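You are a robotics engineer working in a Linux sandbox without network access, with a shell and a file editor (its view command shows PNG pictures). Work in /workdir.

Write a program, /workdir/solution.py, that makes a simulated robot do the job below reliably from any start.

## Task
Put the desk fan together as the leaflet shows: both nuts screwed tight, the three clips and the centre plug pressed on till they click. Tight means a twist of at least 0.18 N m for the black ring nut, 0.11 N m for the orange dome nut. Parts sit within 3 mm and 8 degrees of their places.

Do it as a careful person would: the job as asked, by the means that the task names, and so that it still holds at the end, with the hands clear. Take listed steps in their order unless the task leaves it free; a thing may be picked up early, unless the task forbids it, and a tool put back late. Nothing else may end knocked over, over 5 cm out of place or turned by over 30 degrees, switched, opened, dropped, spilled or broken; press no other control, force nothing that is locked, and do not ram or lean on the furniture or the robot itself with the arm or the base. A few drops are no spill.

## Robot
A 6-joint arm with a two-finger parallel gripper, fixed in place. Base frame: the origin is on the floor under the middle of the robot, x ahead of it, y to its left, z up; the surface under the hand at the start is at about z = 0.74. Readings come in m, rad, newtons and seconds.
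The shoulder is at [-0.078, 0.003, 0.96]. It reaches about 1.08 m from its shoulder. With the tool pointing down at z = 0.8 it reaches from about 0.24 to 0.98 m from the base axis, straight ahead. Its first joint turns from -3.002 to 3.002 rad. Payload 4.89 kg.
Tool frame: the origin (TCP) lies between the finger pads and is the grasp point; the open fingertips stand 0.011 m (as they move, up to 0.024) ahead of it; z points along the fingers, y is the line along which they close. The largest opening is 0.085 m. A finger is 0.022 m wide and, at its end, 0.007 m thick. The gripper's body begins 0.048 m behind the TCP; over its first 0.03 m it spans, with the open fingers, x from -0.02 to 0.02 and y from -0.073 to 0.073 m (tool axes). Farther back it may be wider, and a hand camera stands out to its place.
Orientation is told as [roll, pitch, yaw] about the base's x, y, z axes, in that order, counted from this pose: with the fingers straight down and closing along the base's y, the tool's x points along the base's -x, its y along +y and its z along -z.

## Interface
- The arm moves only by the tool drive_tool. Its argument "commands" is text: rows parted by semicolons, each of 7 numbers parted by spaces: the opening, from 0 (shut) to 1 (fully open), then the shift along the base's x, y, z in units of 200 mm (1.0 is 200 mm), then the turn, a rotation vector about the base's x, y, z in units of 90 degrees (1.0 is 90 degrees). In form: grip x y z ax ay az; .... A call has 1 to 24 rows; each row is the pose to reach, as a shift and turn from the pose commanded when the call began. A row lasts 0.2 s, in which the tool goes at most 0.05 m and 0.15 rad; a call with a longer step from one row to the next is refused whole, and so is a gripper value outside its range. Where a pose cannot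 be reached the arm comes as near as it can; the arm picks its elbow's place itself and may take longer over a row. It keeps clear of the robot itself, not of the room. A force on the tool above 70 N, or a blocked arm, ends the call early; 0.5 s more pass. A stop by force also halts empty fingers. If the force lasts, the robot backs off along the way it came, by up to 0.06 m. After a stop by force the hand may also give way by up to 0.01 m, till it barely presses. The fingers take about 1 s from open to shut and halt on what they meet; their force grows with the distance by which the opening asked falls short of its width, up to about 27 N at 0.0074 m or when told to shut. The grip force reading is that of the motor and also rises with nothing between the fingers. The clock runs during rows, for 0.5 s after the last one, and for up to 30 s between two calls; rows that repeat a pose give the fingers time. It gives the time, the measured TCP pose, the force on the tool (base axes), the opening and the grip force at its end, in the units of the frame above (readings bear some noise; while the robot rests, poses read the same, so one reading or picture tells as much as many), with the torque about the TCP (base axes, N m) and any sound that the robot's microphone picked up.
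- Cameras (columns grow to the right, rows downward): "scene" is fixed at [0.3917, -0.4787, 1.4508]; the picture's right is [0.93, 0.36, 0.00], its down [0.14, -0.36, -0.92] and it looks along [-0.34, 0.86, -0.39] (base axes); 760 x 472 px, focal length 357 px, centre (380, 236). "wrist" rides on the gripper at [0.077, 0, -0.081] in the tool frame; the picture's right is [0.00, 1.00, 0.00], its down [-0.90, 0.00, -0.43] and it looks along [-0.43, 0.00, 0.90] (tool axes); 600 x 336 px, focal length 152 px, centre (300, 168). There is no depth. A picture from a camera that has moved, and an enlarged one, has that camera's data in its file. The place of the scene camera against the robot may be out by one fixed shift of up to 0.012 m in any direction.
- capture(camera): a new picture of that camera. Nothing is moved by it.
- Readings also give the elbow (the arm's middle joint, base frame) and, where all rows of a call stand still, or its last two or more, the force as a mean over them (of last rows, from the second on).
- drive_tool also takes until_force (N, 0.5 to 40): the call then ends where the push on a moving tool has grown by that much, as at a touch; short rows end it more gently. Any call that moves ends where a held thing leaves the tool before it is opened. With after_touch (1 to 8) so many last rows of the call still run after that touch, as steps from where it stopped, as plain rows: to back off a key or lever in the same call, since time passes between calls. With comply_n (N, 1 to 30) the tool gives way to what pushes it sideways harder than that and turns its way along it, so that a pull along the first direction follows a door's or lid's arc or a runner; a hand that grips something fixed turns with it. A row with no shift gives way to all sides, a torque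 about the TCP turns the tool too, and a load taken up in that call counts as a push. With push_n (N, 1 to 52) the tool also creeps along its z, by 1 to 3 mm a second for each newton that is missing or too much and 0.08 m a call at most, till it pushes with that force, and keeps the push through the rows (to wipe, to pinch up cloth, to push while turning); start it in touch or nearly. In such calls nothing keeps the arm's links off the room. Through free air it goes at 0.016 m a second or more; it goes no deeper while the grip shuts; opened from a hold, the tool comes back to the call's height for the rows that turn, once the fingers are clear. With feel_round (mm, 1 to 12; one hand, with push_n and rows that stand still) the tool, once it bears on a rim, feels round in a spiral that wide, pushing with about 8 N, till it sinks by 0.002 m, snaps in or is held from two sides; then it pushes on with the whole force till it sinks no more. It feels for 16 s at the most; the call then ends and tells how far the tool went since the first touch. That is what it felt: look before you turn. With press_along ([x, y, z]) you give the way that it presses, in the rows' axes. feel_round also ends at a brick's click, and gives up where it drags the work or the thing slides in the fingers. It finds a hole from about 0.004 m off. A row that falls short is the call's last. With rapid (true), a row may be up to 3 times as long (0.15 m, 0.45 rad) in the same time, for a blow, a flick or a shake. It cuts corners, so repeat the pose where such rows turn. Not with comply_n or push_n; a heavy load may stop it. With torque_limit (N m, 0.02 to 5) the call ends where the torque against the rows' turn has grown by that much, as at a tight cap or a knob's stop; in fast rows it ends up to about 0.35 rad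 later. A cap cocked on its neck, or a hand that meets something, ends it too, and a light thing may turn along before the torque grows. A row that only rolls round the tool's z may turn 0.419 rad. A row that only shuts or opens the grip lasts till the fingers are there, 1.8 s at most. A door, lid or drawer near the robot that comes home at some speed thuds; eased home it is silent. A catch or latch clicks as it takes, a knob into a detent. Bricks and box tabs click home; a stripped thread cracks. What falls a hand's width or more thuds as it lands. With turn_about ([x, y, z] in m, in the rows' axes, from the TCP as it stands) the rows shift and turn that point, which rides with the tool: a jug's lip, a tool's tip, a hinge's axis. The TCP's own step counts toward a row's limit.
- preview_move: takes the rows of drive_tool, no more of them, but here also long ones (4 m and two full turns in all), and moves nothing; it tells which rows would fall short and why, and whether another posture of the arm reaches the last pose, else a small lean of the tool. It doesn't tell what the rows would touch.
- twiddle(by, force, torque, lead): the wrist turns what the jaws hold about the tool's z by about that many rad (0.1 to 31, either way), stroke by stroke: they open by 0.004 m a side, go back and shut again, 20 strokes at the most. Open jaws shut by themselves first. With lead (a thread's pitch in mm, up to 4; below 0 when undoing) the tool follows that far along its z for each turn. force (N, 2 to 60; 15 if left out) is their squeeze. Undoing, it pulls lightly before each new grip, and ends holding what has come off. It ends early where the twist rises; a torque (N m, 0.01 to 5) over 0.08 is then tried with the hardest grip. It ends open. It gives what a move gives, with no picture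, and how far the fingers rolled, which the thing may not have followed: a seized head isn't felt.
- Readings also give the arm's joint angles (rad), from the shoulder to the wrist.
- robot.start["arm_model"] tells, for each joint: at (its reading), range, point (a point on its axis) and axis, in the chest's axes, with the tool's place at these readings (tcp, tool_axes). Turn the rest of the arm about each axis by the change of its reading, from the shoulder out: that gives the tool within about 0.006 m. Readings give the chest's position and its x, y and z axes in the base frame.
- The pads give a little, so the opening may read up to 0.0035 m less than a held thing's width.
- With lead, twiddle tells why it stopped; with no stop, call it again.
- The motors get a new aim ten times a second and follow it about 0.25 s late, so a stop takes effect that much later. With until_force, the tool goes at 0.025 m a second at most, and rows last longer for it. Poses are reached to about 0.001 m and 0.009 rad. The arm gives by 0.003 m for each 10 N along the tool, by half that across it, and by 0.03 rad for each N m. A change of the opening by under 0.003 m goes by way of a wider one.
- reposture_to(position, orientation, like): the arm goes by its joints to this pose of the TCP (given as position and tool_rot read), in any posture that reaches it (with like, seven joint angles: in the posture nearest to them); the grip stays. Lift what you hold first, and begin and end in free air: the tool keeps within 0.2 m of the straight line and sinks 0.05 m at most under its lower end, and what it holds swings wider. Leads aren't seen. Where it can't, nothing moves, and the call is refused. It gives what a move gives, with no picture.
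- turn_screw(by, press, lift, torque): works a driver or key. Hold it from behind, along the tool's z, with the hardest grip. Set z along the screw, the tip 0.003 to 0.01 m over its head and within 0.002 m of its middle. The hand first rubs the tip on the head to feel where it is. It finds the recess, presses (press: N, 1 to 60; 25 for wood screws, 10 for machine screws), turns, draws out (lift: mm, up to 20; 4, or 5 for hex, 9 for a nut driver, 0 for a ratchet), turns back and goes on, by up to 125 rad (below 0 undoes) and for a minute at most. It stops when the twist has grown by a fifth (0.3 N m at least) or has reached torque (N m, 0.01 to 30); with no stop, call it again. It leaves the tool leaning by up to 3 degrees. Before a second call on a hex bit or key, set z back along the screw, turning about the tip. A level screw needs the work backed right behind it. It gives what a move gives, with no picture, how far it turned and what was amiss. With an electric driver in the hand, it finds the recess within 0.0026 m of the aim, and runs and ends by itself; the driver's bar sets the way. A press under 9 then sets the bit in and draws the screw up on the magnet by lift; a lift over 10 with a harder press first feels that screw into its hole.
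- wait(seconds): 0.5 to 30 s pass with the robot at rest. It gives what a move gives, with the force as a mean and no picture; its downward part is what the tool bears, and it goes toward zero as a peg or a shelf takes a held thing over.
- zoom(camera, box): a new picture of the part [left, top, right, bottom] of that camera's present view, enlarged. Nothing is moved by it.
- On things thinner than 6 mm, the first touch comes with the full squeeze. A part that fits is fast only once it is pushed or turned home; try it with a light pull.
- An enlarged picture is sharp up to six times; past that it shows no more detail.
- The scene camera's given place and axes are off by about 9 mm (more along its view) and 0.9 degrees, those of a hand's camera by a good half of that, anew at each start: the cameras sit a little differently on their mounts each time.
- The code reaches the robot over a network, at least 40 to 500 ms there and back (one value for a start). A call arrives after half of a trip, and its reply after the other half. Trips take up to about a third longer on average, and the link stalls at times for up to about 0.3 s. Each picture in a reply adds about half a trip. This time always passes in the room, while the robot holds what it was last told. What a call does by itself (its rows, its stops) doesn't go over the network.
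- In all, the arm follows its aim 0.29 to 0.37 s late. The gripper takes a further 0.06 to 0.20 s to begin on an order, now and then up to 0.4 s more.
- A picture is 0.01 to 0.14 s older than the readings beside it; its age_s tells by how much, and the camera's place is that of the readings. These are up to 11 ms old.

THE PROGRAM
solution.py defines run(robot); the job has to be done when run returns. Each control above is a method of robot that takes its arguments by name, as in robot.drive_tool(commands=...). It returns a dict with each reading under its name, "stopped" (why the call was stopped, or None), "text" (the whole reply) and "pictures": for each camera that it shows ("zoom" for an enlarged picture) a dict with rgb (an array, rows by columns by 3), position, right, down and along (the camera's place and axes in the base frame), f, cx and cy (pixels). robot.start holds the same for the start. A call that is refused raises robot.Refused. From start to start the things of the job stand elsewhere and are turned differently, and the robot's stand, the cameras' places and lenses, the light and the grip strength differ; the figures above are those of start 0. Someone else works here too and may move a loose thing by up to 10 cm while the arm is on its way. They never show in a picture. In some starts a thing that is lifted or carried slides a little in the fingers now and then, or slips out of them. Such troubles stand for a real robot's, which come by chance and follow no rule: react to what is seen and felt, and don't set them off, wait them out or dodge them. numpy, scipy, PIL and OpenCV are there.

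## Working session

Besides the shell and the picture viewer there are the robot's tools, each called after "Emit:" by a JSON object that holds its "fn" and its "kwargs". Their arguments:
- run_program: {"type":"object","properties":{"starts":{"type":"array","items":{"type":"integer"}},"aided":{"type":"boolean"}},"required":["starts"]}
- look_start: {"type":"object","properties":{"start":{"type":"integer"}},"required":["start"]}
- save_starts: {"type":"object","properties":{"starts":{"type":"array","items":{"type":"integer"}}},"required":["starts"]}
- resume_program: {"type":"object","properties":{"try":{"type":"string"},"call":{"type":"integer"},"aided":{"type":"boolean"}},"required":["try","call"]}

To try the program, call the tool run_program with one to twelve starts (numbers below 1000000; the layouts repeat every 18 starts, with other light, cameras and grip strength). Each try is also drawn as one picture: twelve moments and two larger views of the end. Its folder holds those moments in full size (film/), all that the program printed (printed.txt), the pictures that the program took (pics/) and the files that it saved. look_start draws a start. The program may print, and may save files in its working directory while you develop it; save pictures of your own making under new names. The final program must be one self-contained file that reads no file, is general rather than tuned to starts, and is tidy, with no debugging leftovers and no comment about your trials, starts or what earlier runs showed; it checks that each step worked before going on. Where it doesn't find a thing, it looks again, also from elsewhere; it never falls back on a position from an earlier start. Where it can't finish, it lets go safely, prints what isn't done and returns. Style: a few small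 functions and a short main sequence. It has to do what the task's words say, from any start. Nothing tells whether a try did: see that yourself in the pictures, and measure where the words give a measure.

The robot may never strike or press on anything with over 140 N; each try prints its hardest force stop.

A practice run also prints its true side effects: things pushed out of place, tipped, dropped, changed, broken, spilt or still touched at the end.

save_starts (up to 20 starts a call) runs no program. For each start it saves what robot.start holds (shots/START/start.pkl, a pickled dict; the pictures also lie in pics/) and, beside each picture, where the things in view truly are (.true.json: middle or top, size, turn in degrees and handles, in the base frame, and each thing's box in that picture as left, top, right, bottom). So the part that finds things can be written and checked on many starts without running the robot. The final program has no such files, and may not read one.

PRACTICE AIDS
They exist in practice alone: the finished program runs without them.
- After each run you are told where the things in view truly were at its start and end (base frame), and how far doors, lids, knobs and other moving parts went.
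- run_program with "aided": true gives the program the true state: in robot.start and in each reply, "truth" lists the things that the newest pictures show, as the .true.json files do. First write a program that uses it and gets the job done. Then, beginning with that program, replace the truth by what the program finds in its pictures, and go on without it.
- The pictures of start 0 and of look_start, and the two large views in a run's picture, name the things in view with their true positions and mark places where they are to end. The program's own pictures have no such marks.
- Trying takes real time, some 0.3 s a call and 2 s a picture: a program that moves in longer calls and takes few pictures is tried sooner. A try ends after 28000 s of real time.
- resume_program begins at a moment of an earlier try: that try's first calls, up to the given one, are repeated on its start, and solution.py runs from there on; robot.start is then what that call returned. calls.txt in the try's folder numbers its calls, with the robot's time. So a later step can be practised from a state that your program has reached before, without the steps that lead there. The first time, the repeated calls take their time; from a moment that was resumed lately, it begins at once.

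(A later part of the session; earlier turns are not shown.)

View /tmp/m.png

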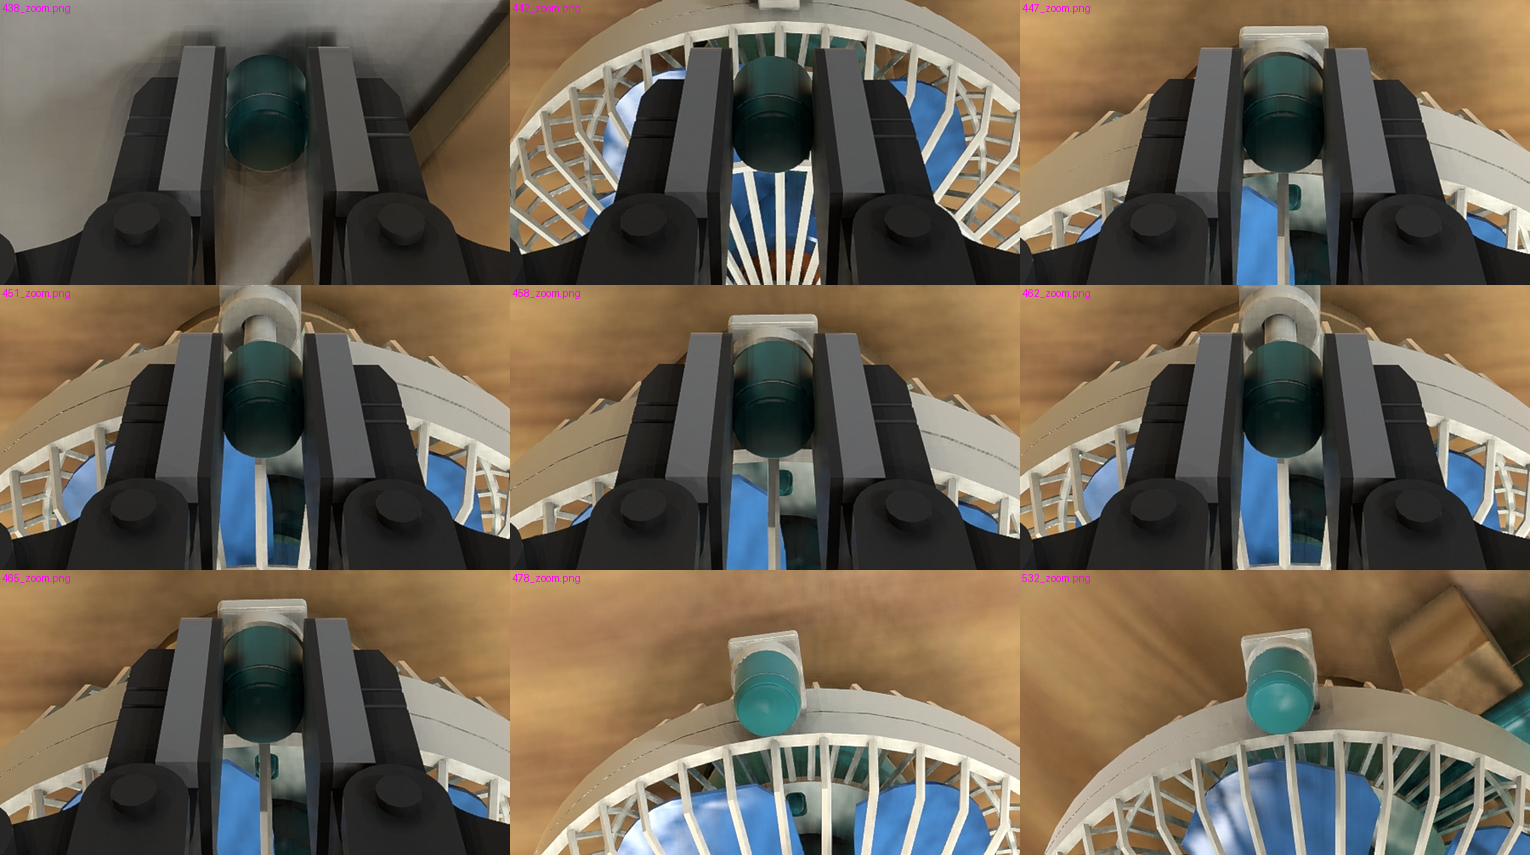

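```bash
cd /workdir; cmp solution.py dev/sol_final.py && echo same; wc -l dev/p*.py; cat dev/mk.sh; cat dev/z_debug.py; ls runs | tail -30
```

```text
same
   381 dev/p1_vision.py
   375 dev/p1_vision_032.py
   151 dev/p2_arm.py
   141 dev/p2_arm_032.py
   298 dev/p3_bench.py
   764 dev/p4_job.py
   736 dev/p4_job_027.py
   754 dev/p4_job_028.py
   764 dev/p4_job_032.py
  4364 total
#!/bin/bash
# mk.sh -> clean; mk.sh z_debug.py [x1.py] -> with logging / a test
cd /workdir/dev; cat p1_vision.py p2_arm.py p3_bench.py p4_job.py "$@" > ../solution.py; python3 -m py_compile ../solution.py

# ---------------------------------------------------------------- debugging (dev only)
import pickle, time, functools, traceback
np.set_printoptions(precision=1, suppress=True, linewidth=200)
DBG = dict(n=0, arm=None, log=open('log.txt', 'w', buffering=1), depth=0, t=0)
def show(pose): return f'p{(pose.p*1e3).round(1)} tilt{np.degrees(rotvec(swing(Z,pose.axis)))[:2].round(1)} yaw{np.degrees(pose.yaw):.1f}'
def showt(tool): c=coordinates(tool); return f'p{(c[:3]*1e3).round(1)} lean{np.degrees(c[3:5]).round(0)} yaw{np.degrees(c[5]):.0f}'
def log(*a): print(f"{DBG['t']:5.0f}", ' '*DBG['depth'], *a, file=DBG['log'])
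def brief(x):
    if isinstance(x, Fit): return f'{x.score:.2f} {show(x.pose)}'
    if isinstance(x, Pose): return show(x)
    if isinstance(x, (tuple, list)): return '(' + ', '.join(b for b in map(brief, x) if b) + ')'
    if isinstance(x, np.ndarray): return str((x*1e3).round(0)) if x.size < 7 else ''
    if isinstance(x, (str, bool, int, float, np.bool_)): return str(x)[:20]
    return ''
def traced(name):
    f = globals()[name]
    def g(*a, **k):
        log('>', name, *[b for b in map(brief, a) if b and b != '()'][:2]); DBG['depth'] += 1
        try: r = f(*a, **k)
        finally: DBG['depth'] -= 1
        if name == 'plan_grasp': log('<', name, showt(r[0]), r[1], 'skew %.0f' % np.degrees(skew(r[0].inverse() @ a[2])))
        elif name == 'check_grip': log('<', name, r, 'w', a[0].width, (a[0].grip.p*1e3), 'skew %.1f' % np.degrees(skew(a[0].grip)))
        elif brief(r): log('<', name, brief(r))
        return r
    globals()[name] = g
for _n in 'find_fan calibrate survey seen_by_hub seen_by_colour put_aside locate put_on plan_grasp check_grip let_go pick set_down line_up insert screw press confirm mount clear_around_fan'.split():
    if _n in globals(): traced(_n)
_fit = fit
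def fit(views, shape, guesses, spread, reach):
    t = time.process_time(); r = _fit(views, shape, guesses, spread, reach)
    name = next(k for k, v in SHAPES.items() if v is shape)
    log('fit', name, [v.id for v in views], brief(r), np.array([score(v, shape, r.pose) for v in views])*100 if len(views) > 1 else '', '%.1fs' % (time.process_time()-t))
    with open('fits.pkl', 'ab') as f: pickle.dump((name, [v.id for v in views], [tuple(g) for g in guesses], spread, reach, r.score, tuple(r.pose)), f)
    return r
_look = Arm.look
def look(self, point=None, size=None):
    v = _look(self, point, size); DBG['n'] += 1; v.id = DBG['n']
    d = np.linalg.norm(v.tool.at(.03*Z) - self.pose.at(.03*Z))
    if d > .001: log('moved', v.id, '%.1f' % (d*1e3))
    with open('views.pkl', 'ab') as f: pickle.dump((v.id, point is None, self.mount, 0, self.width, tuple(v.given), v.f), f)
    return v
Arm.look = look
_note = Arm.note
def note(self, reply):
    _note(self, reply); DBG['t'] = reply['t']; DBG['arm'] = self
    known = ('t:','position','tool_rot','wrist_force','torque:','gripper_width','grasp_force','joint','elbow','chest','mean force')
    extra = [l[:130] for l in self.text.split('\n') if l and not l.startswith(known)]
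    if extra and reply['t'] > 0: log('!', showt(self.pose), 'w', self.width, ' / '.join(extra).replace('the force on the tool changed by as much as was asked; the commanded pose now lies on the row\'s line, as far alon', 'FORCE'))
Arm.note = note
_update = Bench.update
def update(self, view):
    _update(self, view); DBG['bench'] = self
    log('spots', view.id, *[f"{n[:5]}:" + ','.join('%.1f(%d %d)' % (s.strength, *(s.p[:2]*1e3)) for s in self.spots[n][:self.wanted(n)+(n=='dome nut')]) for n in PARTS if self.wanted(n)])
Bench.update = update
_run = run
def run(robot):
    try: (globals().get('test') or _run)(robot)
    except Exception: log(traceback.format_exc()); print('CRASH', traceback.format_exc()[-600:])
    log('mount', DBG['arm'].mount*1e3)
    c = np.array(DBG['arm'].camera_poses)*1e3; log('camera', c[0], np.median(c[:11],0), np.median(c,0), c.std(0))
032_start204
032_start205
032_start206
032_start207
032_start208
032_start209
032_start210
032_start211
032_start212
032_start213
032_start214
032_start215
038_start120
038_start198
038_start214
038_start301
038_start351
038_start369
039_start216
039_start217
039_start218
039_start219
039_start220
039_start221
039_start222
039_start223
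039_start224
039_start225
039_start226
039_start227
```

```bash
cd /workdir; cat dev/p4_job.py
```

```text
# ---------------------------------------------------------------- getting about and looking


def carried(arm):
    """The balls that outline the hand and what it holds."""
    balls = gripper_balls(max(arm.width, 0.085 * arm.opening))
    return np.r_[balls, outline_balls(arm.held, arm.grip)] if arm.held else balls


def travel(arm, bench, goal):
    """Goes to the goal over all that may be in the way, and feels its way down where there is little room.

    A part is kept low, so that it cannot fall far.
    """
    blocks, balls = bench.anywhere(0 if arm.held else 0.045), carried(arm)
    step = 0.03 if arm.held else 0.045
    route = [arm.pose] + path([arm.pose, goal], step)

    def raised(tool, level):
        return in_reach(tool.shifted((level - tool.p[2]) * Z))

    def is_clear(tool):
        return min(room(blocks, [tool], balls), arm_room(blocks, [tool])) > 0.01

    needs = []
    for tool in route:
        needs.append(min(arm.pose.p[2], goal.p[2]) if arm.held else tool.p[2])
        while needs[-1] < bench.board.p[2] + 0.3 and not is_clear(raised(tool, needs[-1])):
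            needs[-1] += 0.008
    levels = [min(max(needs[:i + 2]), max(needs[max(i - 1, 0):])) for i in range(len(route))]
    way = list(map(raised, route, levels))
    if room(bench.fixed(), path([way[-1], goal], 0.01), balls) > 0.004:
        arm.move(*way, goal, step=step)
    else:
        arm.move(*way, step=step)
        arm.probe(goal, 4, 5 * MM)


def viewpoint(arm, bench, point, distance, other=None, facing=Z):
    """Brings the open hand to where its camera sees a point well, from another side than the other view did."""
    blocks, here, eye, options = bench.fixed() + bench.floor(), coordinates(arm.pose), arm.camera.p, []
    covering = [block for block in bench.fixed() if gap([block], point) > 0.02]
    leans = [0 * Z] + [tilt * heading(way) for tilt in (0.3, 0.6) for way in rad(np.arange(0, 360, 45))]
    for yaw, lean in product(rad(np.arange(0, 360, 20)), leans):
        tool = in_reach(hand(point, yaw, lean) @ upright(-distance * Z))
        cost = (1 + 3 * between(facing, Z)) * between(-tool.axis, facing) + 0.15 * abs(coordinates(tool)[5] - here[5])
        cost += 20 * np.linalg.norm(tool.local(point) - distance * Z)
        if other:
            cost += 4 * crowding(between(unit(tool.at(eye) - point), unit(other.camera.p - point)), 0.7)
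        if abs(posture(tool)[1]) < 2.8:
            options += [(cost + more, tool @ upright(-back * Z)) for back, more in ((0, 0), (0.04, 2), (0.09, 3))]

    def penalty(tool):
        way_down = [in_reach(tool.shifted(rise * Z)) for rise in (0, 0.04)]
        nearest = min(room(blocks, way_down, gripper_balls(0.085)), arm_room(blocks, way_down))
        return 8 * crowding(nearest, 0.015) + 0.5 * hidden(covering, tool.at(eye), point + 0.012 * SIDES).sum()

    arm.set_opening(0.085)
    travel(arm, bench, in_reach(cheapest(options, penalty)))


def look_at(arm, name, point, margin=0.012):
    return arm.look(point, 2.4 * SHAPES[name].radius + margin)


def sight_motor(arm, centre, reach):
    """Where a wide picture shows the motor's face, each place with the direction of the fan's foot."""
    view, grid = arm.look(), grid_about(centre, reach)
    ways = rad(np.arange(0, 360, 2))
    for spot in [spot for spot in find_spots(view, "motor", grid, view.shows(grid))[0] if spot.strength > 0.5][:3]:
        rays = spot.p - 0.01 * Z + np.arange(0.052, 0.11, 0.003)[:, None, None] * heading(ways)
        teal = (view.sample(view.map("teal", 0.6), view.project(rays)) * view.shows(rays)).mean(0)
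        yield upright(spot.p, ways[sum(np.roll(teal, k) for k in range(-6, 7)).argmax()])


def find_fan(arm):
    """Looks over the table for the motor, each sighting from two sides for fear of glare; returns its rough pose."""
    ways = bearing(arm.pose.p - SHOULDER) + np.array([0, 0.6, -0.6, 0, 1.2, 0, -1.2])
    for position in SHOULDER + 0.45 * heading(np.clip(ways, -1.4, 2.2)) + 0.16 * Z:
        arm.move(*map(in_reach, path([arm.pose, hand(position, azimuth(position))])))
        for beyond, sighting in product((0, 0.14), sight_motor(arm, np.r_[position[:2], TABLE_TOP - TABLE], 0.6)):
            facing = azimuth(sighting.p)
            arm.move(in_reach(hand(sighting.p + 0.24 * Z + beyond * heading(facing), facing)))
            for guess in sight_motor(arm, sighting.p, 0.2):
                found = fit([arm.look(guess.p, 0.2)], SHAPES["motor"], [guess], spread_of(10, (1, 1, 5)), 0.008)
                if found.score > 0.4:
                    return upright(found.pose.p, found.pose.yaw)
    raise Failure("the fan's body was not found")


# For each picture of the motor: the hand's turn, its lean to the side, and the motor's place in the tool frame.
CALIBRATION = [(0, 0, (0, 0, 0.3)), (-1.5, -0.6, (0, 0, 0.1)), (-1.5, 0.6, (0.1, 0, 0.06)),
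               (0, 0.6, (0.05, -0.13, 0.1)), (0, -0.6, (0.05, 0.13, 0.1)),
               (1.5, -0.6, (0, 0, 0.1)), (1.5, 0, (0, 0, 0.1))]


def calibrate(arm, motor):
    """Sees the motor from all sides, to learn both its pose and how the camera sits on the hand."""
    views, facing = [], azimuth(motor.p)
    for turn, lean, offset in CALIBRATION:
        tool = hand(motor.p, facing + turn, lean * heading(facing)) @ upright(-np.array(offset))
        travel(arm, Bench(motor), in_reach(tool))
        views.append(arm.look(motor.p, 0.14))
    poses = [fit([view], SHAPES["motor"], [motor], spread_of(8, (1, 1, 3)), 0.008).pose for view in views]
    change, scale = np.zeros(12), np.r_[[0.01] * 3, [0.02] * 3, [0.02] * 3, 0.003, 0.003, 0.1]

    def apply(change):
        for view in views:
            view.remount(change[:6])
        return motor.turned(rot(change[9:]), motor.p).shifted(change[6:9])

    def errors(change):
        pose = apply(change)
        return np.concatenate([misses(e, pose) * e.strength for e in edges if e] + [change / scale])

    for _ in range(4):
        edges = [find_edges(view, SHAPES[name], pose, 0) for view, pose in zip(views, poses)
                 for name in ("motor", "boss")]
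        change = least_squares(errors, change, loss="cauchy", f_scale=0.7, x_scale=scale).x
        poses = [apply(change)] * len(views)
    if np.median([score(view, SHAPES["boss"], poses[0]) for view in views]) < 0.4:
        raise Failure("the camera could not be set up on the motor")
    arm.mount = change[:6]
    return upright(poses[0].p, poses[0].yaw)


# Places over the board and turns of the hand from which the bench is looked over; the second set peers under the fan.
SURVEYS = [[(-0.03, 0.29, 0), (-0.06, 0, 0), (0.15, -0.08, 90), (-0.03, -0.29, 0)],
           [(0.08, -0.42, 90), (-0.13, -0.22, 0), (-0.13, 0.22, 0), (0.08, 0.42, -90), (0.12, 0.1, -90),
            (0, -0.15, 90)]]
ROUND_THE_FAN = [(0, 0.25, 0), (0.12, 0.14, -90), (-0.14, 0.1, 0), (-0.14, -0.1, 0), (0.12, -0.14, 90), (0, -0.25, 0)]


def survey(arm, bench, stations):
    """Takes wide pictures from high over the board and notes what they show."""
    views = []
    arm.set_opening(0.085)
    for x, y, turn in stations:
        travel(arm, bench, in_reach(hand(bench.board.at(np.array([x, y, 0.2])), bench.board.yaw + rad(turn))))
        views.append(arm.look())
        bench.update(views[-1])
    return views


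def tippings(*tilts):
    """Rotations that tip a part: for each (degrees, count), by that much toward so many sides."""
    return [rot(rad(tilt) * heading(2 * np.pi * k / count)) for tilt, count in tilts for k in range(count)]


def rolls(name, step=0.2):
    """The turns of a part about its axis that make it look different."""
    symmetry = SHAPES[name].symmetry
    return [upright(0 * Z, turn) for turn in (np.arange(0, 2 * np.pi / symmetry, step) if symmetry else [0])]


def attitudes(name, point):
    """Guesses for a part that lies on the surface at a point: upright, tipped, on its side or overturned."""
    tilts = [(0, 1)] + [(180, 1)] * (name != "back guard") + [(33, 6), (90, 8), (150, 4)] * (name not in HUBS)
    poses = [Pose(point - turn @ SHAPES[name].middle, turn) @ roll for turn in tippings(*tilts) for roll in rolls(name)]
    return [pose.shifted((point[2] - outline_balls(name, pose)[:, 2].min()) * Z) for pose in poses]


def fluted_end_up(views, pose):
    """The pose of the ring nut, overturned if its wavy outline shows at the end that was taken for its underside."""
    shape, waves = SHAPES["ring nut"], np.zeros(2, complex)
    for edges in filter(None, (find_edges(view, shape, pose, 0) for view in views)):
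        x, y, z = edges.points.T
        bulge = np.clip(misses(edges, pose) / edges.grain, -5, 5) * edges.strength
        wave = bulge * np.exp(1j * FLUTES * np.arctan2(y, x))
        waves += [wave[end & (np.hypot(x, y) > 0.02)].sum() for end in (z < 0.002, z > 0.012)]
    overturned = pose @ Pose(shape.height * Z, DOWN)
    return pose if abs(waves[1]) > abs(waves[0]) else refine(views, shape, overturned, spread_of(2, 3), (0, 0))


def identify(views, name, hint):
    """The best fit of a part that lies as hinted, or in whatever way on the surface at the hint's origin."""
    shape, free, resting = SHAPES[name], spread_of(10, 15), spread_of((10, 10, 0.02), (0.05, 0.05, 15))
    reach = min(0.004 + 0.2 * shape.radius, 0.014)
    nudges = [0.7 * reach * way for way in (0 * Z, Z, -Z, *SIDES)]
    rough = fit(views, shape, [*map(hint.shifted, nudges), *attitudes(name, hint.p)], free, reach).pose
    rough = fit(views, shape, map(rough.shifted, nudges), free, reach).pose
    middle = rough.at(shape.middle)
    guesses = attitudes(name, np.r_[middle[:2], hint.p[2]])
    again = [rough @ roll for roll in rolls(name)] + [pose.shifted(middle - pose.at(shape.middle)) for pose in guesses]
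    rivals = fit(views, shape, again, free, reach / 2), fit(views, shape, guesses, resting, reach / 2)
    found = fit_part(views, name, [rival.pose for rival in rivals], free, 0)
    return Fit(found.score, fluted_end_up(views, found.pose)) if name == "ring nut" else found


def go_near(arm, bench, name, pose, other=None):
    """Goes to where a part that lies in this pose is seen well; returns its middle."""
    middle, facing = pose.at(SHAPES[name].middle), pose.axis * np.copysign(1, pose.axis[2])
    viewpoint(arm, bench, middle, 0.07 + 0.8 * SHAPES[name].radius, other, facing)
    return middle


def seen_on_bench(arm, bench, name):
    """Goes to the likeliest spots of a part; yields its rough pose there if a near picture bears the spot out."""
    tried = []
    for _ in range(6):
        spots = [s.p for s in bench.spots[name] if all(np.linalg.norm(s.p - p) > 0.015 for p in tried)]
        if not spots or len(tried) > 1:
            return
        go_near(arm, bench, name, upright(bench.ground(spots[0])))
        bench.update(arm.look())
        near = [s.p for s in bench.spots[name] if np.linalg.norm(s.p - spots[0]) < 0.012 + 0.4 * SHAPES[name].radius]
        if near:
            tried.append(near[0])
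            yield upright(bench.ground(near[0]))
            bench.update(arm.look())


def seen_by_hub(arm, bench, name):
    """Looks at the fan from all round; yields the poses in which a large part may lie or lean on it."""
    views = survey(arm, bench, ROUND_THE_FAN)
    turns = tippings((0, 1), (15, 6), (30, 12), (45, 17), (60, 20), (150, 12), (165, 6), (180, 1))
    for hub in find_hubs(views, name, bench.fan.p):
        guesses = [Pose(hub - HUBS[name][1 + int(turn[2, 2] > 0)] * MM * turn[:, 2], turn) @ roll
                   for turn in turns for roll in rolls(name, 0.32 if name == "rotor" else np.pi)]
        nearest = sorted(views, key=lambda view: np.linalg.norm(view.camera.p - hub))[:3]
        found = fit(nearest, SHAPES[name], guesses, spread_of(5, 10), 0.01)
        if found.score > 0.38:
            yield found.pose


def seen_by_colour(arm, bench, name):
    """Looks down on the fan; yields the rough poses in which a small part may lie on it."""
    shape = SHAPES[name]
    viewpoint(arm, bench, bench.fan.p + bench.top() * Z, 0.09)
    view, grid = arm.look(), bench.deck(grid_about(bench.fan.p, 0.17)) + shape.middle
    spots = bench.distinct(name, find_spots(view, name, grid, view.shows(grid))[0], [])
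    yield from [upright(s.p - shape.middle) for s in spots if s.p[2] > bench.fan.p[2] and s.strength > 0.5][:2]


def seen_on_fan(arm, bench, name):
    """Yields poses for a part that has fallen on the fan, last that of its own place."""
    yield from (seen_by_hub if name in HUBS else seen_by_colour)(arm, bench, name)
    if name != "front guard":  # Its hub would have shown.
        yield bench.places(name)[0].shifted(0.003 * Z)


def sightings(arm, bench, name, astray):
    """Yields rough poses for a part, searching more and more widely; the fan comes first if it went astray there."""
    if astray:
        yield from seen_on_fan(arm, bench, name)
    yield from seen_on_bench(arm, bench, name)
    for stations in 2 * SURVEYS:
        survey(arm, bench, stations)
        yield from seen_on_bench(arm, bench, name)
        if stations is SURVEYS[0]:
            yield from seen_on_fan(arm, bench, name)


def locate(arm, bench, name, astray=False):
    """Finds a part; returns its pose and two close pictures of it."""
    least = 0.6 if name == "back guard" else 0.42  # The front guard looks much like the back guard overturned.
    for hint in sightings(arm, bench, name, astray):
        views = [look_at(arm, name, go_near(arm, bench, name, hint), 0.03)]
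        views.append(look_at(arm, name, go_near(arm, bench, name, hint, views[0]), 0.03))
        found = identify(views, name, hint)
        middle = found.pose.at(SHAPES[name].middle)
        lowest = bench.board.p[2] + TABLE + min(SHAPES[name].height / 2, SHAPES[name].radius) - 0.004
        is_loose = all(np.linalg.norm(pose.p - found.pose.p) > 0.006 for other, pose in bench.built if other == name)
        if found.score > least and is_loose and middle[2] > lowest and all(view.shows(middle, 40) for view in views):
            bench.expect(name, middle)
            return levelled(name, found.pose), views
        bench.forget(name, hint.p)
    raise Lost(f"the {name} was not found")


def levelled(name, pose):
    """A small part that seems to lean just a little stands upright."""
    if SHAPES[name].symmetry or between(pose.axis, Z) > rad(5):
        return pose
    return pose.turned(swing(pose.axis, Z), pose.at(SHAPES[name].middle))


# ---------------------------------------------------------------- taking and setting down

# How far the hand may lean with its camera up and with its camera down, and how far the fingertips reach past a waist.
CAMERA_UP, CAMERA_DOWN, BITE = rad(62), rad(30), 4 * MM


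def skew(grip):
    """How far a held part's top leans toward the camera."""
    return np.arctan2(grip.axis[0], -grip.axis[2])


def fit_to_mount(name, angle):
    return abs(angle) < (0.2 if name == "clip" else 0.45)


def rim_grasps(part):
    """Grasps on a guard's rim, between its tabs; on an overturned guard they lean so as to turn it over."""
< truncated lines 296-444 >
...th costs; the way there should lead over no guard."""
    radius, blocks = SHAPES[arm.held].radius, bench.fixed() + bench.loose(None, arm.pose.p)
    grid = bench.ground(bench.board.at(np.array([(x, y, 0) for x in np.arange(-0.215, 0.15, 0.03)
                                                 for y in np.arange(-0.39, 0.4, 0.03)])))
    cost = 2 * np.linalg.norm(grid - arm.pose.p, axis=1) + 4 * crowding(gap(blocks, grid + 0.013 * Z), radius + 0.05)
    cost += 8 * crowding(np.abs(bench.board.local(grid)[:, 0] + 0.125), radius + 0.03)
    cost += 20 * crowding(bench.from_axis(grid), radius + 0.19)
    cost += 30 * np.maximum(np.abs(np.linalg.norm((grid - SHOULDER)[:, :2], axis=1) - 0.62) - 0.16, 0)
    for point in bench.likely("back guard"):
        cost += np.linalg.norm((np.linspace(arm.pose.p, grid, 12) - point)[..., :2], axis=2).min(0) < 0.1
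    return [(cost[index], grid[index]) for index in np.argsort(cost)[:25]]


def set_down(arm, bench):
    """Puts the held part on a free spot, as near upright as the hand can turn it; tells whether it got there."""
    name, angle = arm.held, skew(arm.grip)
    topples = name in HUBS and angle > 2  # Stood on its edge, it falls over toward the fingers as they draw back.
    lean = np.clip(angle - 0.2 * (angle > 0.8), -CAMERA_DOWN, CAMERA_UP + 0.35 * topples) if angle > -0.9 else 0
    retreat = 1.6 * SHAPES[name].radius if topples else 0.026
    blocks, load = bench.fixed() + bench.loose(None, arm.pose.p), outline_balls(name, arm.grip)[:, :3]
    options, here = [], coordinates(arm.pose)[5]
    for cost, spot in free_spots(arm, bench):
        for turn in rad(np.arange(-150, 151, 15)):
            tool = Pose(0 * Z, rot((azimuth(spot) + turn) * Z) @ rot(lean * Y) @ DOWN)
            tool = tool.shifted(spot - np.r_[tool.at(load).mean(0)[:2], tool.at(load)[:, 2].min()])
            if reachable(tool):
                sideways = min(abs(angle), 1) * abs(abs(turn) - np.pi / 2)
                options.append((cost + 0.05 * abs(coordinates(tool)[5] - here) + sideways, tool))

    def penalty(tool):
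        tools = [tool, tool @ upright(-retreat * Z)]
        return (5 * crowding(room(blocks, tools, gripper_balls(arm.width + 0.012)), 0.03)
                + 5 * crowding(arm_room(blocks + bench.floor(), tools), 0.04))

    goal = cheapest(options, penalty)
    travel(arm, bench, goal.shifted(0.015 * Z))
    arrived = not has_dropped(arm)
    if arrived:
        arm.probe(goal.shifted(-0.012 * Z), 2.5)
        bench.expect(name, (arm.pose @ arm.grip).at(SHAPES[name].middle))
    let_go(arm, retreat)
    return arrived


# ---------------------------------------------------------------- putting the parts on


def measure(arm, name, guess, spread, rises=(0,)):
    """Fits a part on the fan in a new picture."""
    view = look_at(arm, name, guess.at(SHAPES[name].middle), 0.02)
    return fit([view], SHAPES[name], [guess.shifted(rise * MM * Z) for rise in rises], spread, 0.004)


def line_up(arm, bench, name):
    """Measures where the fan stands now, on the thing that the next part is lined up on."""
    guide, other = PARTS[name].guide, None
    for reach in (0.004, 0.008, 0.012):
        viewpoint(arm, bench, bench.fan.p + bench.top() * Z, 0.07, other)
        view = look_at(arm, guide, bench.fan.p + SHAPES[guide].middle + PARTS[guide].seat * Z, 0.02)
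        known = dict(bench.built)[guide]
        guesses = [known @ roll for roll in rolls(guide)] if guide == "rotor" else [known]
        found = fit([view], SHAPES[guide], guesses, spread_of((3, 3, 0.1), (0.1, 0.1, 3)), reach)
        if found.score > 0.4:
            turn = wrap(found.pose.yaw - bench.fan.yaw - np.pi, 2 * np.pi / 3) if "guard" in guide else 0
            bench.fan = upright(np.r_[found.pose.p[:2], bench.fan.p[2]], bench.fan.yaw + turn)
            return
        other = view
    raise Failure(f"the {guide} is not where it should be")


def best_place(arm, bench):
    """Of the ways that the held part may be turned on the fan, the one that suits the hand."""
    options = []
    for place in bench.places(arm.held):
        tool = place @ arm.grip.inverse()
        cost = 9 * (not reachable(tool)) + 0.1 * abs(posture(tool)[1])
        if arm.held == "clip":  # The pads stand out on one side of it, which must face away from the guard.
            cost += 3 * between(-np.sign(arm.grip.p[0]) * tool.R[:, 0], unit((place.p - bench.fan.p) * [1, 1, 0]))
        options.append((cost, place))
    blocks, balls = bench.body() + bench.backdrop(), gripper_balls(arm.width + 0.012)
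    return cheapest(options, lambda place: crowding(room(blocks, [place @ arm.grip.inverse()], balls), 0.012))


def insert(arm, bench):
    """Carries the held part to the fan and slips it on; tells whether it went on. A clip must also click."""
    name, clicks = arm.held, arm.clicks
    part, home = PARTS[name], best_place(arm, bench)
    points = 0.06 * SIDES * ("guard" in name)

    def tool_at(height):
        return home.shifted((height - part.seat) * Z) @ arm.grip.inverse()

    travel(arm, bench, tool_at(bench.top() + 0.012))
    for force in (4, 7, 10):
        if not check_grip(arm) or not fit_to_mount(name, skew(arm.grip)):
            return False
        if arm.probe(tool_at(part.entry + 0.003), 5, 5 * MM):
            arm.move(arm.pose.shifted(0.008 * Z))
            continue
        arm.settle(tool_at(part.entry + 0.003), arm.grip.at(points), 0.5 * MM)
        arm.probe(tool_at(part.seat - 0.002), force, (2 if part.entry - part.rest > 0.01 else 1) * MM)
        if arm.clicks == clicks and not check_grip(arm):
            return False
        is_on = bench.fan.local((arm.pose @ arm.grip).p)[2] < part.rest + 1.2 * MM
        if is_on and name in CLICKING and arm.clicks == clicks:
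            arm.probe(tool_at(part.seat - 0.008), 22, MM)
        if arm.clicks > clicks or is_on and name not in ("clip", *THREADS):
            return True
        touch = arm.pose
        if arm.probe(touch.shifted(0.005 * Z), 2.5, MM) and is_holding(arm):  # It bears a light pull, so it is on.
            arm.move(touch, step=MM)
            return True
        arm.move(tool_at(part.entry + 0.008), step=0.01)
    return False


def take_hold(arm, bench, name, height, roll):
    """Sets the open fingers about a nut on its thread, the last joint at roll; returns the nut's height, or None."""
    part = PARTS[name]
    found = measure(arm, name, upright(bench.fan.p + height * Z), spread_of((1, 1, 3), 1), (0, -2))
    if found.score < 0.35 or bench.from_axis(found.pose.p) > 0.005:
        return None
    tool = hand(found.pose.p + (part.waist - BITE + fingertip(part.width)) * Z, azimuth(found.pose.p) - roll)
    arm.roll(roll - posture(arm.pose)[1])
    if np.linalg.norm(tool.p - arm.pose.p) > 0.004:
        arm.move(tool, step=0.01)
    arm.settle(tool, np.array([0.02 * Z, -0.02 * Z]), 0.8 * MM)
    return (found.pose.p - bench.fan.p)[2]


def screw(arm, bench, name):
    """Runs a nut down its thread in long strokes, then tightens it; tells whether the twist was reached."""
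    part, (pitch, twist) = PARTS[name], THREADS[name]
    height, over = part.rest, bench.fan.p + (bench.top() + 0.03) * Z
    arm.set_opening(part.width + 0.009)
    if bench.from_axis(arm.pose.p) > 0.02:
        travel(arm, bench, hand(over, azimuth(over)))
    arm.move(hand(np.r_[over[:2], arm.pose.p[2]], coordinates(arm.pose)[5]))
    for _ in range(16):
        if (height := take_hold(arm, bench, name, height, -2.7)) is None:
            return False
        arm.fingers(part.width - 0.0045)
        arm.roll(5.4, 0.86 * pitch + 0.4 * MM, torque_limit=0.07)
        is_down = arm.stopped and height < part.seat + 0.003
        if arm.stopped and not is_down:  # It binds too early: back to the thread's start.
            arm.roll(-2.7 - posture(arm.pose)[1], -0.5 * pitch)
        arm.fingers(part.width + 0.009)
        if is_down:
            break
    else:
        return False
    for _ in range(4):
        if take_hold(arm, bench, name, part.seat, np.clip(posture(arm.pose)[1], -1.5, 0.5)) is None:
            return False
        arm.note(arm.robot.twiddle(by=6.3, force=15, torque=twist, lead=pitch / MM))
        if "rose to the torque" in arm.text:
            return True
    return False


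def press(arm, bench, name, home):
    """Pushes a clip or the plug home with the shut fingers."""
    outward = 0.003 * unit((home.p - bench.fan.p) * [1, 1, 0]) * (name == "clip")
    top = home.p + outward + (SHAPES[name].height + fingertip(0)) * Z
    tool = hand(top, bearing(outward) + np.pi if name == "clip" else azimuth(top))
    tool = tool if reachable(tool) else tool @ upright(0 * Z, np.pi)
    arm.set_opening(0)
    travel(arm, bench, tool.shifted(0.016 * Z))
    arm.fingers(0)
    arm.probe(tool.shifted(-0.01 * Z), 25, MM)
    arm.move(tool.shifted(0.016 * Z))


def confirm(arm, bench, name):
    """Looks, from up to three sides, whether a part is home; if so it counts as built."""
    shape, home = SHAPES[name], bench.places(name)[0]
    guesses = [home @ roll for roll in rolls(name)] if name == "rotor" else [home]
    guesses += [guess.shifted(0.004 * Z) for guess in guesses]
    spread = spread_of((3, 3, 5), 6) if shape.symmetry else spread_of((0.7, 0.7, 4), 1)
    views = []
    for _ in range(3):
        viewpoint(arm, bench, home.at(shape.height * Z), 0.055, views[-1] if views else None)
        views.append(look_at(arm, name, home.at(shape.middle), 0.025))
        found = fit_part(views[-2:], name, guesses, spread, 0.005)
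        aside, above, turn = bench.offset(name, found.pose)
        if found.score > 0.45 and aside < 0.006 and abs(above) < 0.002 and turn < 0.09:
            bench.built.append((name, upright(np.r_[found.pose.p[:2], home.p[2]], found.pose.yaw)))
            return True
    return False


def put_on(arm, bench, name, astray, anew, failed):
    """Finds a part and brings it to its place on the fan, unless it lies there and may stay; tells whether it is on."""
    part, views = locate(arm, bench, name, astray)
    aside, above, turn = bench.offset(name, part)
    if name == "dome nut" and aside < 0.08 and -PARTS[name].seat < above < -0.015:
        raise Lost("the dome nut lies under the rotor")
    is_down = abs(above) < PARTS[name].rest - PARTS[name].seat + 0.0015
    if not anew and is_down and aside < 0.005 and turn < (0.09 if "guard" in name else 0.2):
        bench.forget(name, part.p)
        return True
    if not pick(arm, bench, name, part, views, failed):
        return False
    if fit_to_mount(name, skew(arm.grip)) and insert(arm, bench):
        let_go(arm)
        return True
    if has_dropped(arm):
        arm.held = None
        bench.expect(name, bench.ground((arm.pose @ arm.grip).p))
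    else:
        set_down(arm, bench)
    return False


def mount(arm, bench, name):
    """One step of the leaflet, tried till it has worked."""
    failed, clicks = [], arm.clicks
    for attempt in range(15):
        astray = attempt > 0 and bench.from_axis(arm.pose.p) < 0.14 + SHAPES[name].radius
        if bench.built and not astray:
            line_up(arm, bench, name)
        if not put_on(arm, bench, name, astray, attempt % 3 == 0, failed):
            continue
        if name in THREADS and not screw(arm, bench, name):
            continue
        if name in CLICKING and arm.clicks <= clicks:
            press(arm, bench, name, bench.places(name)[0])
        if confirm(arm, bench, name):
            return
    raise Failure(f"the {name} did not go on")


def put_aside(arm, bench, name, astray=False):
    """Takes a part from where it lies and sets it down on a free spot."""
    failed = []
    for _ in range(6):
        if pick(arm, bench, name, *locate(arm, bench, name, astray), failed):
            set_down(arm, bench)
            return
    raise Failure(f"the {name} could not be taken up")


def do_step(arm, bench, name):
    """Mounts a part. If the dome nut is lost, it may lie under the rotor, which then comes off again for it."""
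    try:
        mount(arm, bench, name)
    except Lost:
        if name != "dome nut":
            raise
        bench.built.pop()
        for part in ("rotor", "dome nut"):
            put_aside(arm, bench, part, astray=True)
        for part in ("rotor", "dome nut"):
            mount(arm, bench, part)


def in_the_way(bench):
    """The small parts that the guards would come to cover, or that lie in the back guard."""
    small = [(name, spot.p) for name in (*THREADS, *CLICKING) for spot in bench.spots[name][:bench.wanted(name)]
             if spot.strength > 1]
    return [(name, point) for name, point in small if bench.from_axis(point) < 0.118 + SHAPES[name].radius
            or any(np.linalg.norm((point - guard)[:2]) < 0.075 for guard in bench.likely("back guard"))]


def clear_around_fan(arm, bench):
    """Moves the parts aside that are in the way."""
    failed = []
    for _ in range(8):
        if not in_the_way(bench):
            return
        name, point = in_the_way(bench)[0]
        bench.expect(name, point)
        if pick(arm, bench, name, *locate(arm, bench, name), failed) and not set_down(arm, bench):
            survey(arm, bench, SURVEYS[0])


def set_up(arm):
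    """Finds the fan, the board and the loose parts."""
    bench = Bench(calibrate(arm, find_fan(arm)))
    views = survey(arm, bench, SURVEYS[0])
    bench.board = fit(views, SHAPES["board"], [bench.fan], spread_of((2, 2, 0.01), (0.01, 0.01, 2)), 0.015).pose
    return bench


STEPS = ["back guard", "ring nut", "rotor", "dome nut", "front guard", "clip", "clip", "clip", "plug"]


def check_clicks(arm, bench):
    """Presses the clips and the plug once more, as long as a click is missing."""
    parts = [(name, pose) for name, pose in bench.built if name in CLICKING]
    for name, pose in parts:
        if arm.clicks < len(parts):
            press(arm, bench, name, pose)
    if arm.clicks < len(parts):
        print("Not every click was heard, though the clips and the plug were seen home and pressed again.")


def give_up(arm, bench, trouble):
    """Tells what is not done, and lays a held part on a free spot, or else on whatever is under it."""
    undone = STEPS[len(bench.built) if bench else 0:] or ["pressing home"]
    print(f"Stopped: {trouble}. Not done: {', '.join(undone)}.")
    try:
        if arm.held:
            set_down(arm, bench)
    except (Failure, arm.robot.Refused):
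        arm.probe(Pose(bench.ground(arm.pose.p), arm.pose.R), 2.5, 5 * MM)
        let_go(arm)


def run(robot):
    arm, bench = Arm(robot), None
    try:
        bench = set_up(arm)
        clear_around_fan(arm, bench)
        for name in STEPS:
            do_step(arm, bench, name)
        check_clicks(arm, bench)
        print("The fan is put together.")
    except (Failure, robot.Refused) as trouble:
        give_up(arm, bench, trouble)
    arm.move(in_reach(arm.pose.shifted(0.06 * Z)))
```

```bash
cd /workdir; cat dev/p2_arm.py
```

```text
# ---------------------------------------------------------------- the arm

SHOULDER = np.array([0.06, 0.0, 0.96])


def azimuth(point):
    """The angle of the first joint that puts the wrist over a point."""
    away = (point - SHOULDER)[:2]
    return bearing(away) - np.arcsin(0.134 / max(0.2, np.linalg.norm(away)))


def posture(tool):
    """How far the arm is stretched, how its last joint stands, and where the housings at the forearm's end are."""
    wrist = tool.at(-0.242 * Z)
    across = heading(azimuth(wrist) + np.pi / 2)
    out = unit(np.cross(tool.axis, across))
    housing = wrist - 0.1 * out
    stretch = np.linalg.norm(np.cross(housing - SHOULDER, across))
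    return stretch, np.arctan2(tool.R[:, 1] @ out, -tool.R[:, 0] @ out), [housing, housing - 0.13 * across]


def is_cramped(tool):
    """Whether the arm would be folded so tightly, or its elbow lean so far back, that it meets the robot's body."""
    stretch, _, housings = posture(tool)
    rise = (housings[0] - SHOULDER)[2]
    return stretch < 0.21 or np.hypot(np.sqrt(stretch ** 2 - rise ** 2) + 0.045, rise - 0.423) < 0.392


def reachable(tool):
    stretch, roll, _ = posture(tool)
    return stretch < 0.8 and abs(roll) < 2.9 and not is_cramped(tool)


def in_reach(tool):
    """The pose, moved toward the robot or away from it till the arm can take it."""
    while posture(tool)[0] > 0.805:
        tool = tool.shifted(0.005 * unit(SHOULDER - tool.at(-0.242 * Z)))
    while is_cramped(tool):
        tool = tool.shifted(0.005 * heading(azimuth(tool.at(-0.242 * Z))))
    return tool


def hand(position, yaw, lean=np.zeros(3)):
    """A tool pose with the fingers down, then tipped by the rotation vector lean. The camera is opposite the yaw."""
    return Pose(np.asarray(position, float), rot(lean) @ rot(yaw * Z) @ DOWN)


def coordinates(tool):
    """Position, lean and yaw of a tool pose, such that blending them keeps the last joint in its range."""
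    lean, near = swing(Z, -tool.axis), azimuth(tool.at(-0.242 * Z)) - posture(tool)[1]
    return np.r_[tool.p, rotvec(lean)[:2], near + wrap(bearing((lean.T @ tool.R @ DOWN)[:, 0]) - near)]


def path(stations, step=0.045, turn=0.14):
    """Tool poses from the first station through the others, at most step metres and turn radians apart."""
    stations, poses = [coordinates(station) for station in stations], []
    for here, there in zip(stations, stations[1:]):
        shift, lean, yaw = map(np.linalg.norm, np.split(there - here, [3, 5]))
        count = int(max(shift / step, (lean + yaw) / turn)) + 1
        poses += [hand(c[:3], c[5], np.r_[c[3:5], 0]) for c in np.linspace(here, there, count + 1)[1:]]
    return poses


def gripper_balls(width):
    """Centres in the tool frame, and radii, of balls that outline the fingers, gripper, camera and wrist."""
    tip, balls = fingertip(width), []
    for back, half, outward in ((0, 11, (0, 7)), (9, 11, (9,)), (19, 11, (14,)), (33, 13, (19,)), (46, 19, (30,))):
        balls += [(x * MM, side * (width / 2 + y * MM), tip - back * MM, 0)
                  for x in np.linspace(-half, half, 4) for y in outward for side in (1, -1)]
    balls += [(x, y, z, 0.012) for x in (-0.009, 0.009) for y in (-0.058, -0.03, 0.03, 0.058) for z in (-0.056, -0.075)]
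    balls += [(0, 0, -z, radius) for z, radius in ((0.095, 0.04), (0.13, 0.042), (0.18, 0.045), (0.242, 0.06))]
    balls += [(0.08, y, -0.088, 0.024) for y in (-0.012, 0.012)]
    return np.array(balls)


class Arm:
    """Motion and pictures. Moves count from the measured pose, which takes out the arm's small errors."""

    def __init__(self, robot):
        self.robot, self.opening, self.mount = robot, 1.0, np.zeros(6)
        self.held, self.grip, self.span = None, None, 0.0  # the held part, its pose in the tool frame, its width
        self.clicks, self.camera_poses = 0, []
        self.note(robot.start)
        self.note_camera(robot.start["pictures"]["wrist"])

    def note(self, reply):
        self.pose = Pose(np.array(reply["position"]), Rotation.from_euler("xyz", reply["tool_rot"]).as_matrix() @ DOWN)
        self.width, self.stopped, self.text = reply["gripper_width"], reply["stopped"], reply["text"]
        heard = "".join(line for line in self.text.splitlines() if line.startswith("heard"))
        self.clicks += heard.count("snap") - heard.count("pop")

    def note_camera(self, picture):
        """Keeps the camera's given pose in the tool frame, as the median over all its pictures."""
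        pose = self.pose.inverse() @ camera_pose(picture)
        self.camera_poses.append(np.r_[pose.p, rotvec(pose.R)])
        position, turn = np.split(np.median(self.camera_poses, 0), 2)
        self.camera = Pose(position, rot(turn))

    def rows(self, poses, **options):
        for first in range(0, len(poses), 24):
            origin = poses[first - 1] if first else self.pose
            rows = [np.r_[self.opening, (pose.p - origin.p) / 0.2, rotvec(pose.R @ origin.R.T) / (np.pi / 2)]
                    for pose in poses[first:first + 24]]
            commands = "; ".join(" ".join(f"{x:.6f}" for x in row) for row in rows)
            self.note(self.robot.drive_tool(commands=commands, **options))
            if self.stopped:
                break

    def move(self, *goals, step=0.045, turn=0.14):
        self.rows(path([self.pose, *goals, goals[-1]], step, turn))

    def probe(self, goal, force, step=2 * MM):
        """Goes slowly toward the goal; tells whether a push of that force stopped it."""
        self.rows(path([self.pose, goal], step), until_force=force)
        return bool(self.stopped)

    def settle(self, goal, points, tolerance):
        """Corrects the pose till these points of the tool frame are where the goal puts them."""
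        for _ in range(4):
            errors = goal.at(points) - self.pose.at(points)
            if np.linalg.norm(errors * [1, 1, 0.3], axis=1).max() < tolerance:
                break
            turned = self.pose.turned(rot(0.7 * rotvec(goal.R @ self.pose.R.T)), self.pose.at(points).mean(0))
            self.rows(path([self.pose, turned.shifted(0.7 * errors.mean(0))]))

    def roll(self, angle, advance=0.0, **options):
        """Turns the tool about its own axis."""
        shares = np.linspace(0, 1, int(abs(angle) / 0.4) + 2)[1:]
        self.rows([self.pose @ upright(share * advance * Z, share * angle) for share in shares], **options)

    def set_opening(self, width):
        self.opening = np.interp(width, [0, 0.0165, 0.0431, 0.0852], [0, 0.2, 0.5, 1])

    def fingers(self, width):
        self.set_opening(width)
        self.rows([self.pose])

    def look(self, point=None, size=None):
        """A picture of the wrist camera: all it sees, or enlarged on a thing of this size at this point."""
        if point is None:
            picture = self.robot.capture(camera="wrist")["pictures"]["wrist"]
        else:
            lens, q = self.robot.start["pictures"]["wrist"], (self.pose @ self.camera).local(point)
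            centre = np.array([lens["cx"], lens["cy"]])
            half = np.clip(lens["f"] * size / q[2] / lens["cy"] / 2, 1 / 6, 0.994) * centre
            middle = np.clip(centre + lens["f"] * q[:2] / q[2], half, 2 * centre - half)
            box = [float(x) for x in np.r_[middle - half, middle + half]]
            picture = self.robot.zoom(camera="wrist", box=box)["pictures"]["zoom"]
        self.note_camera(picture)
        return View(picture, self.camera, self.mount, self.width)
```

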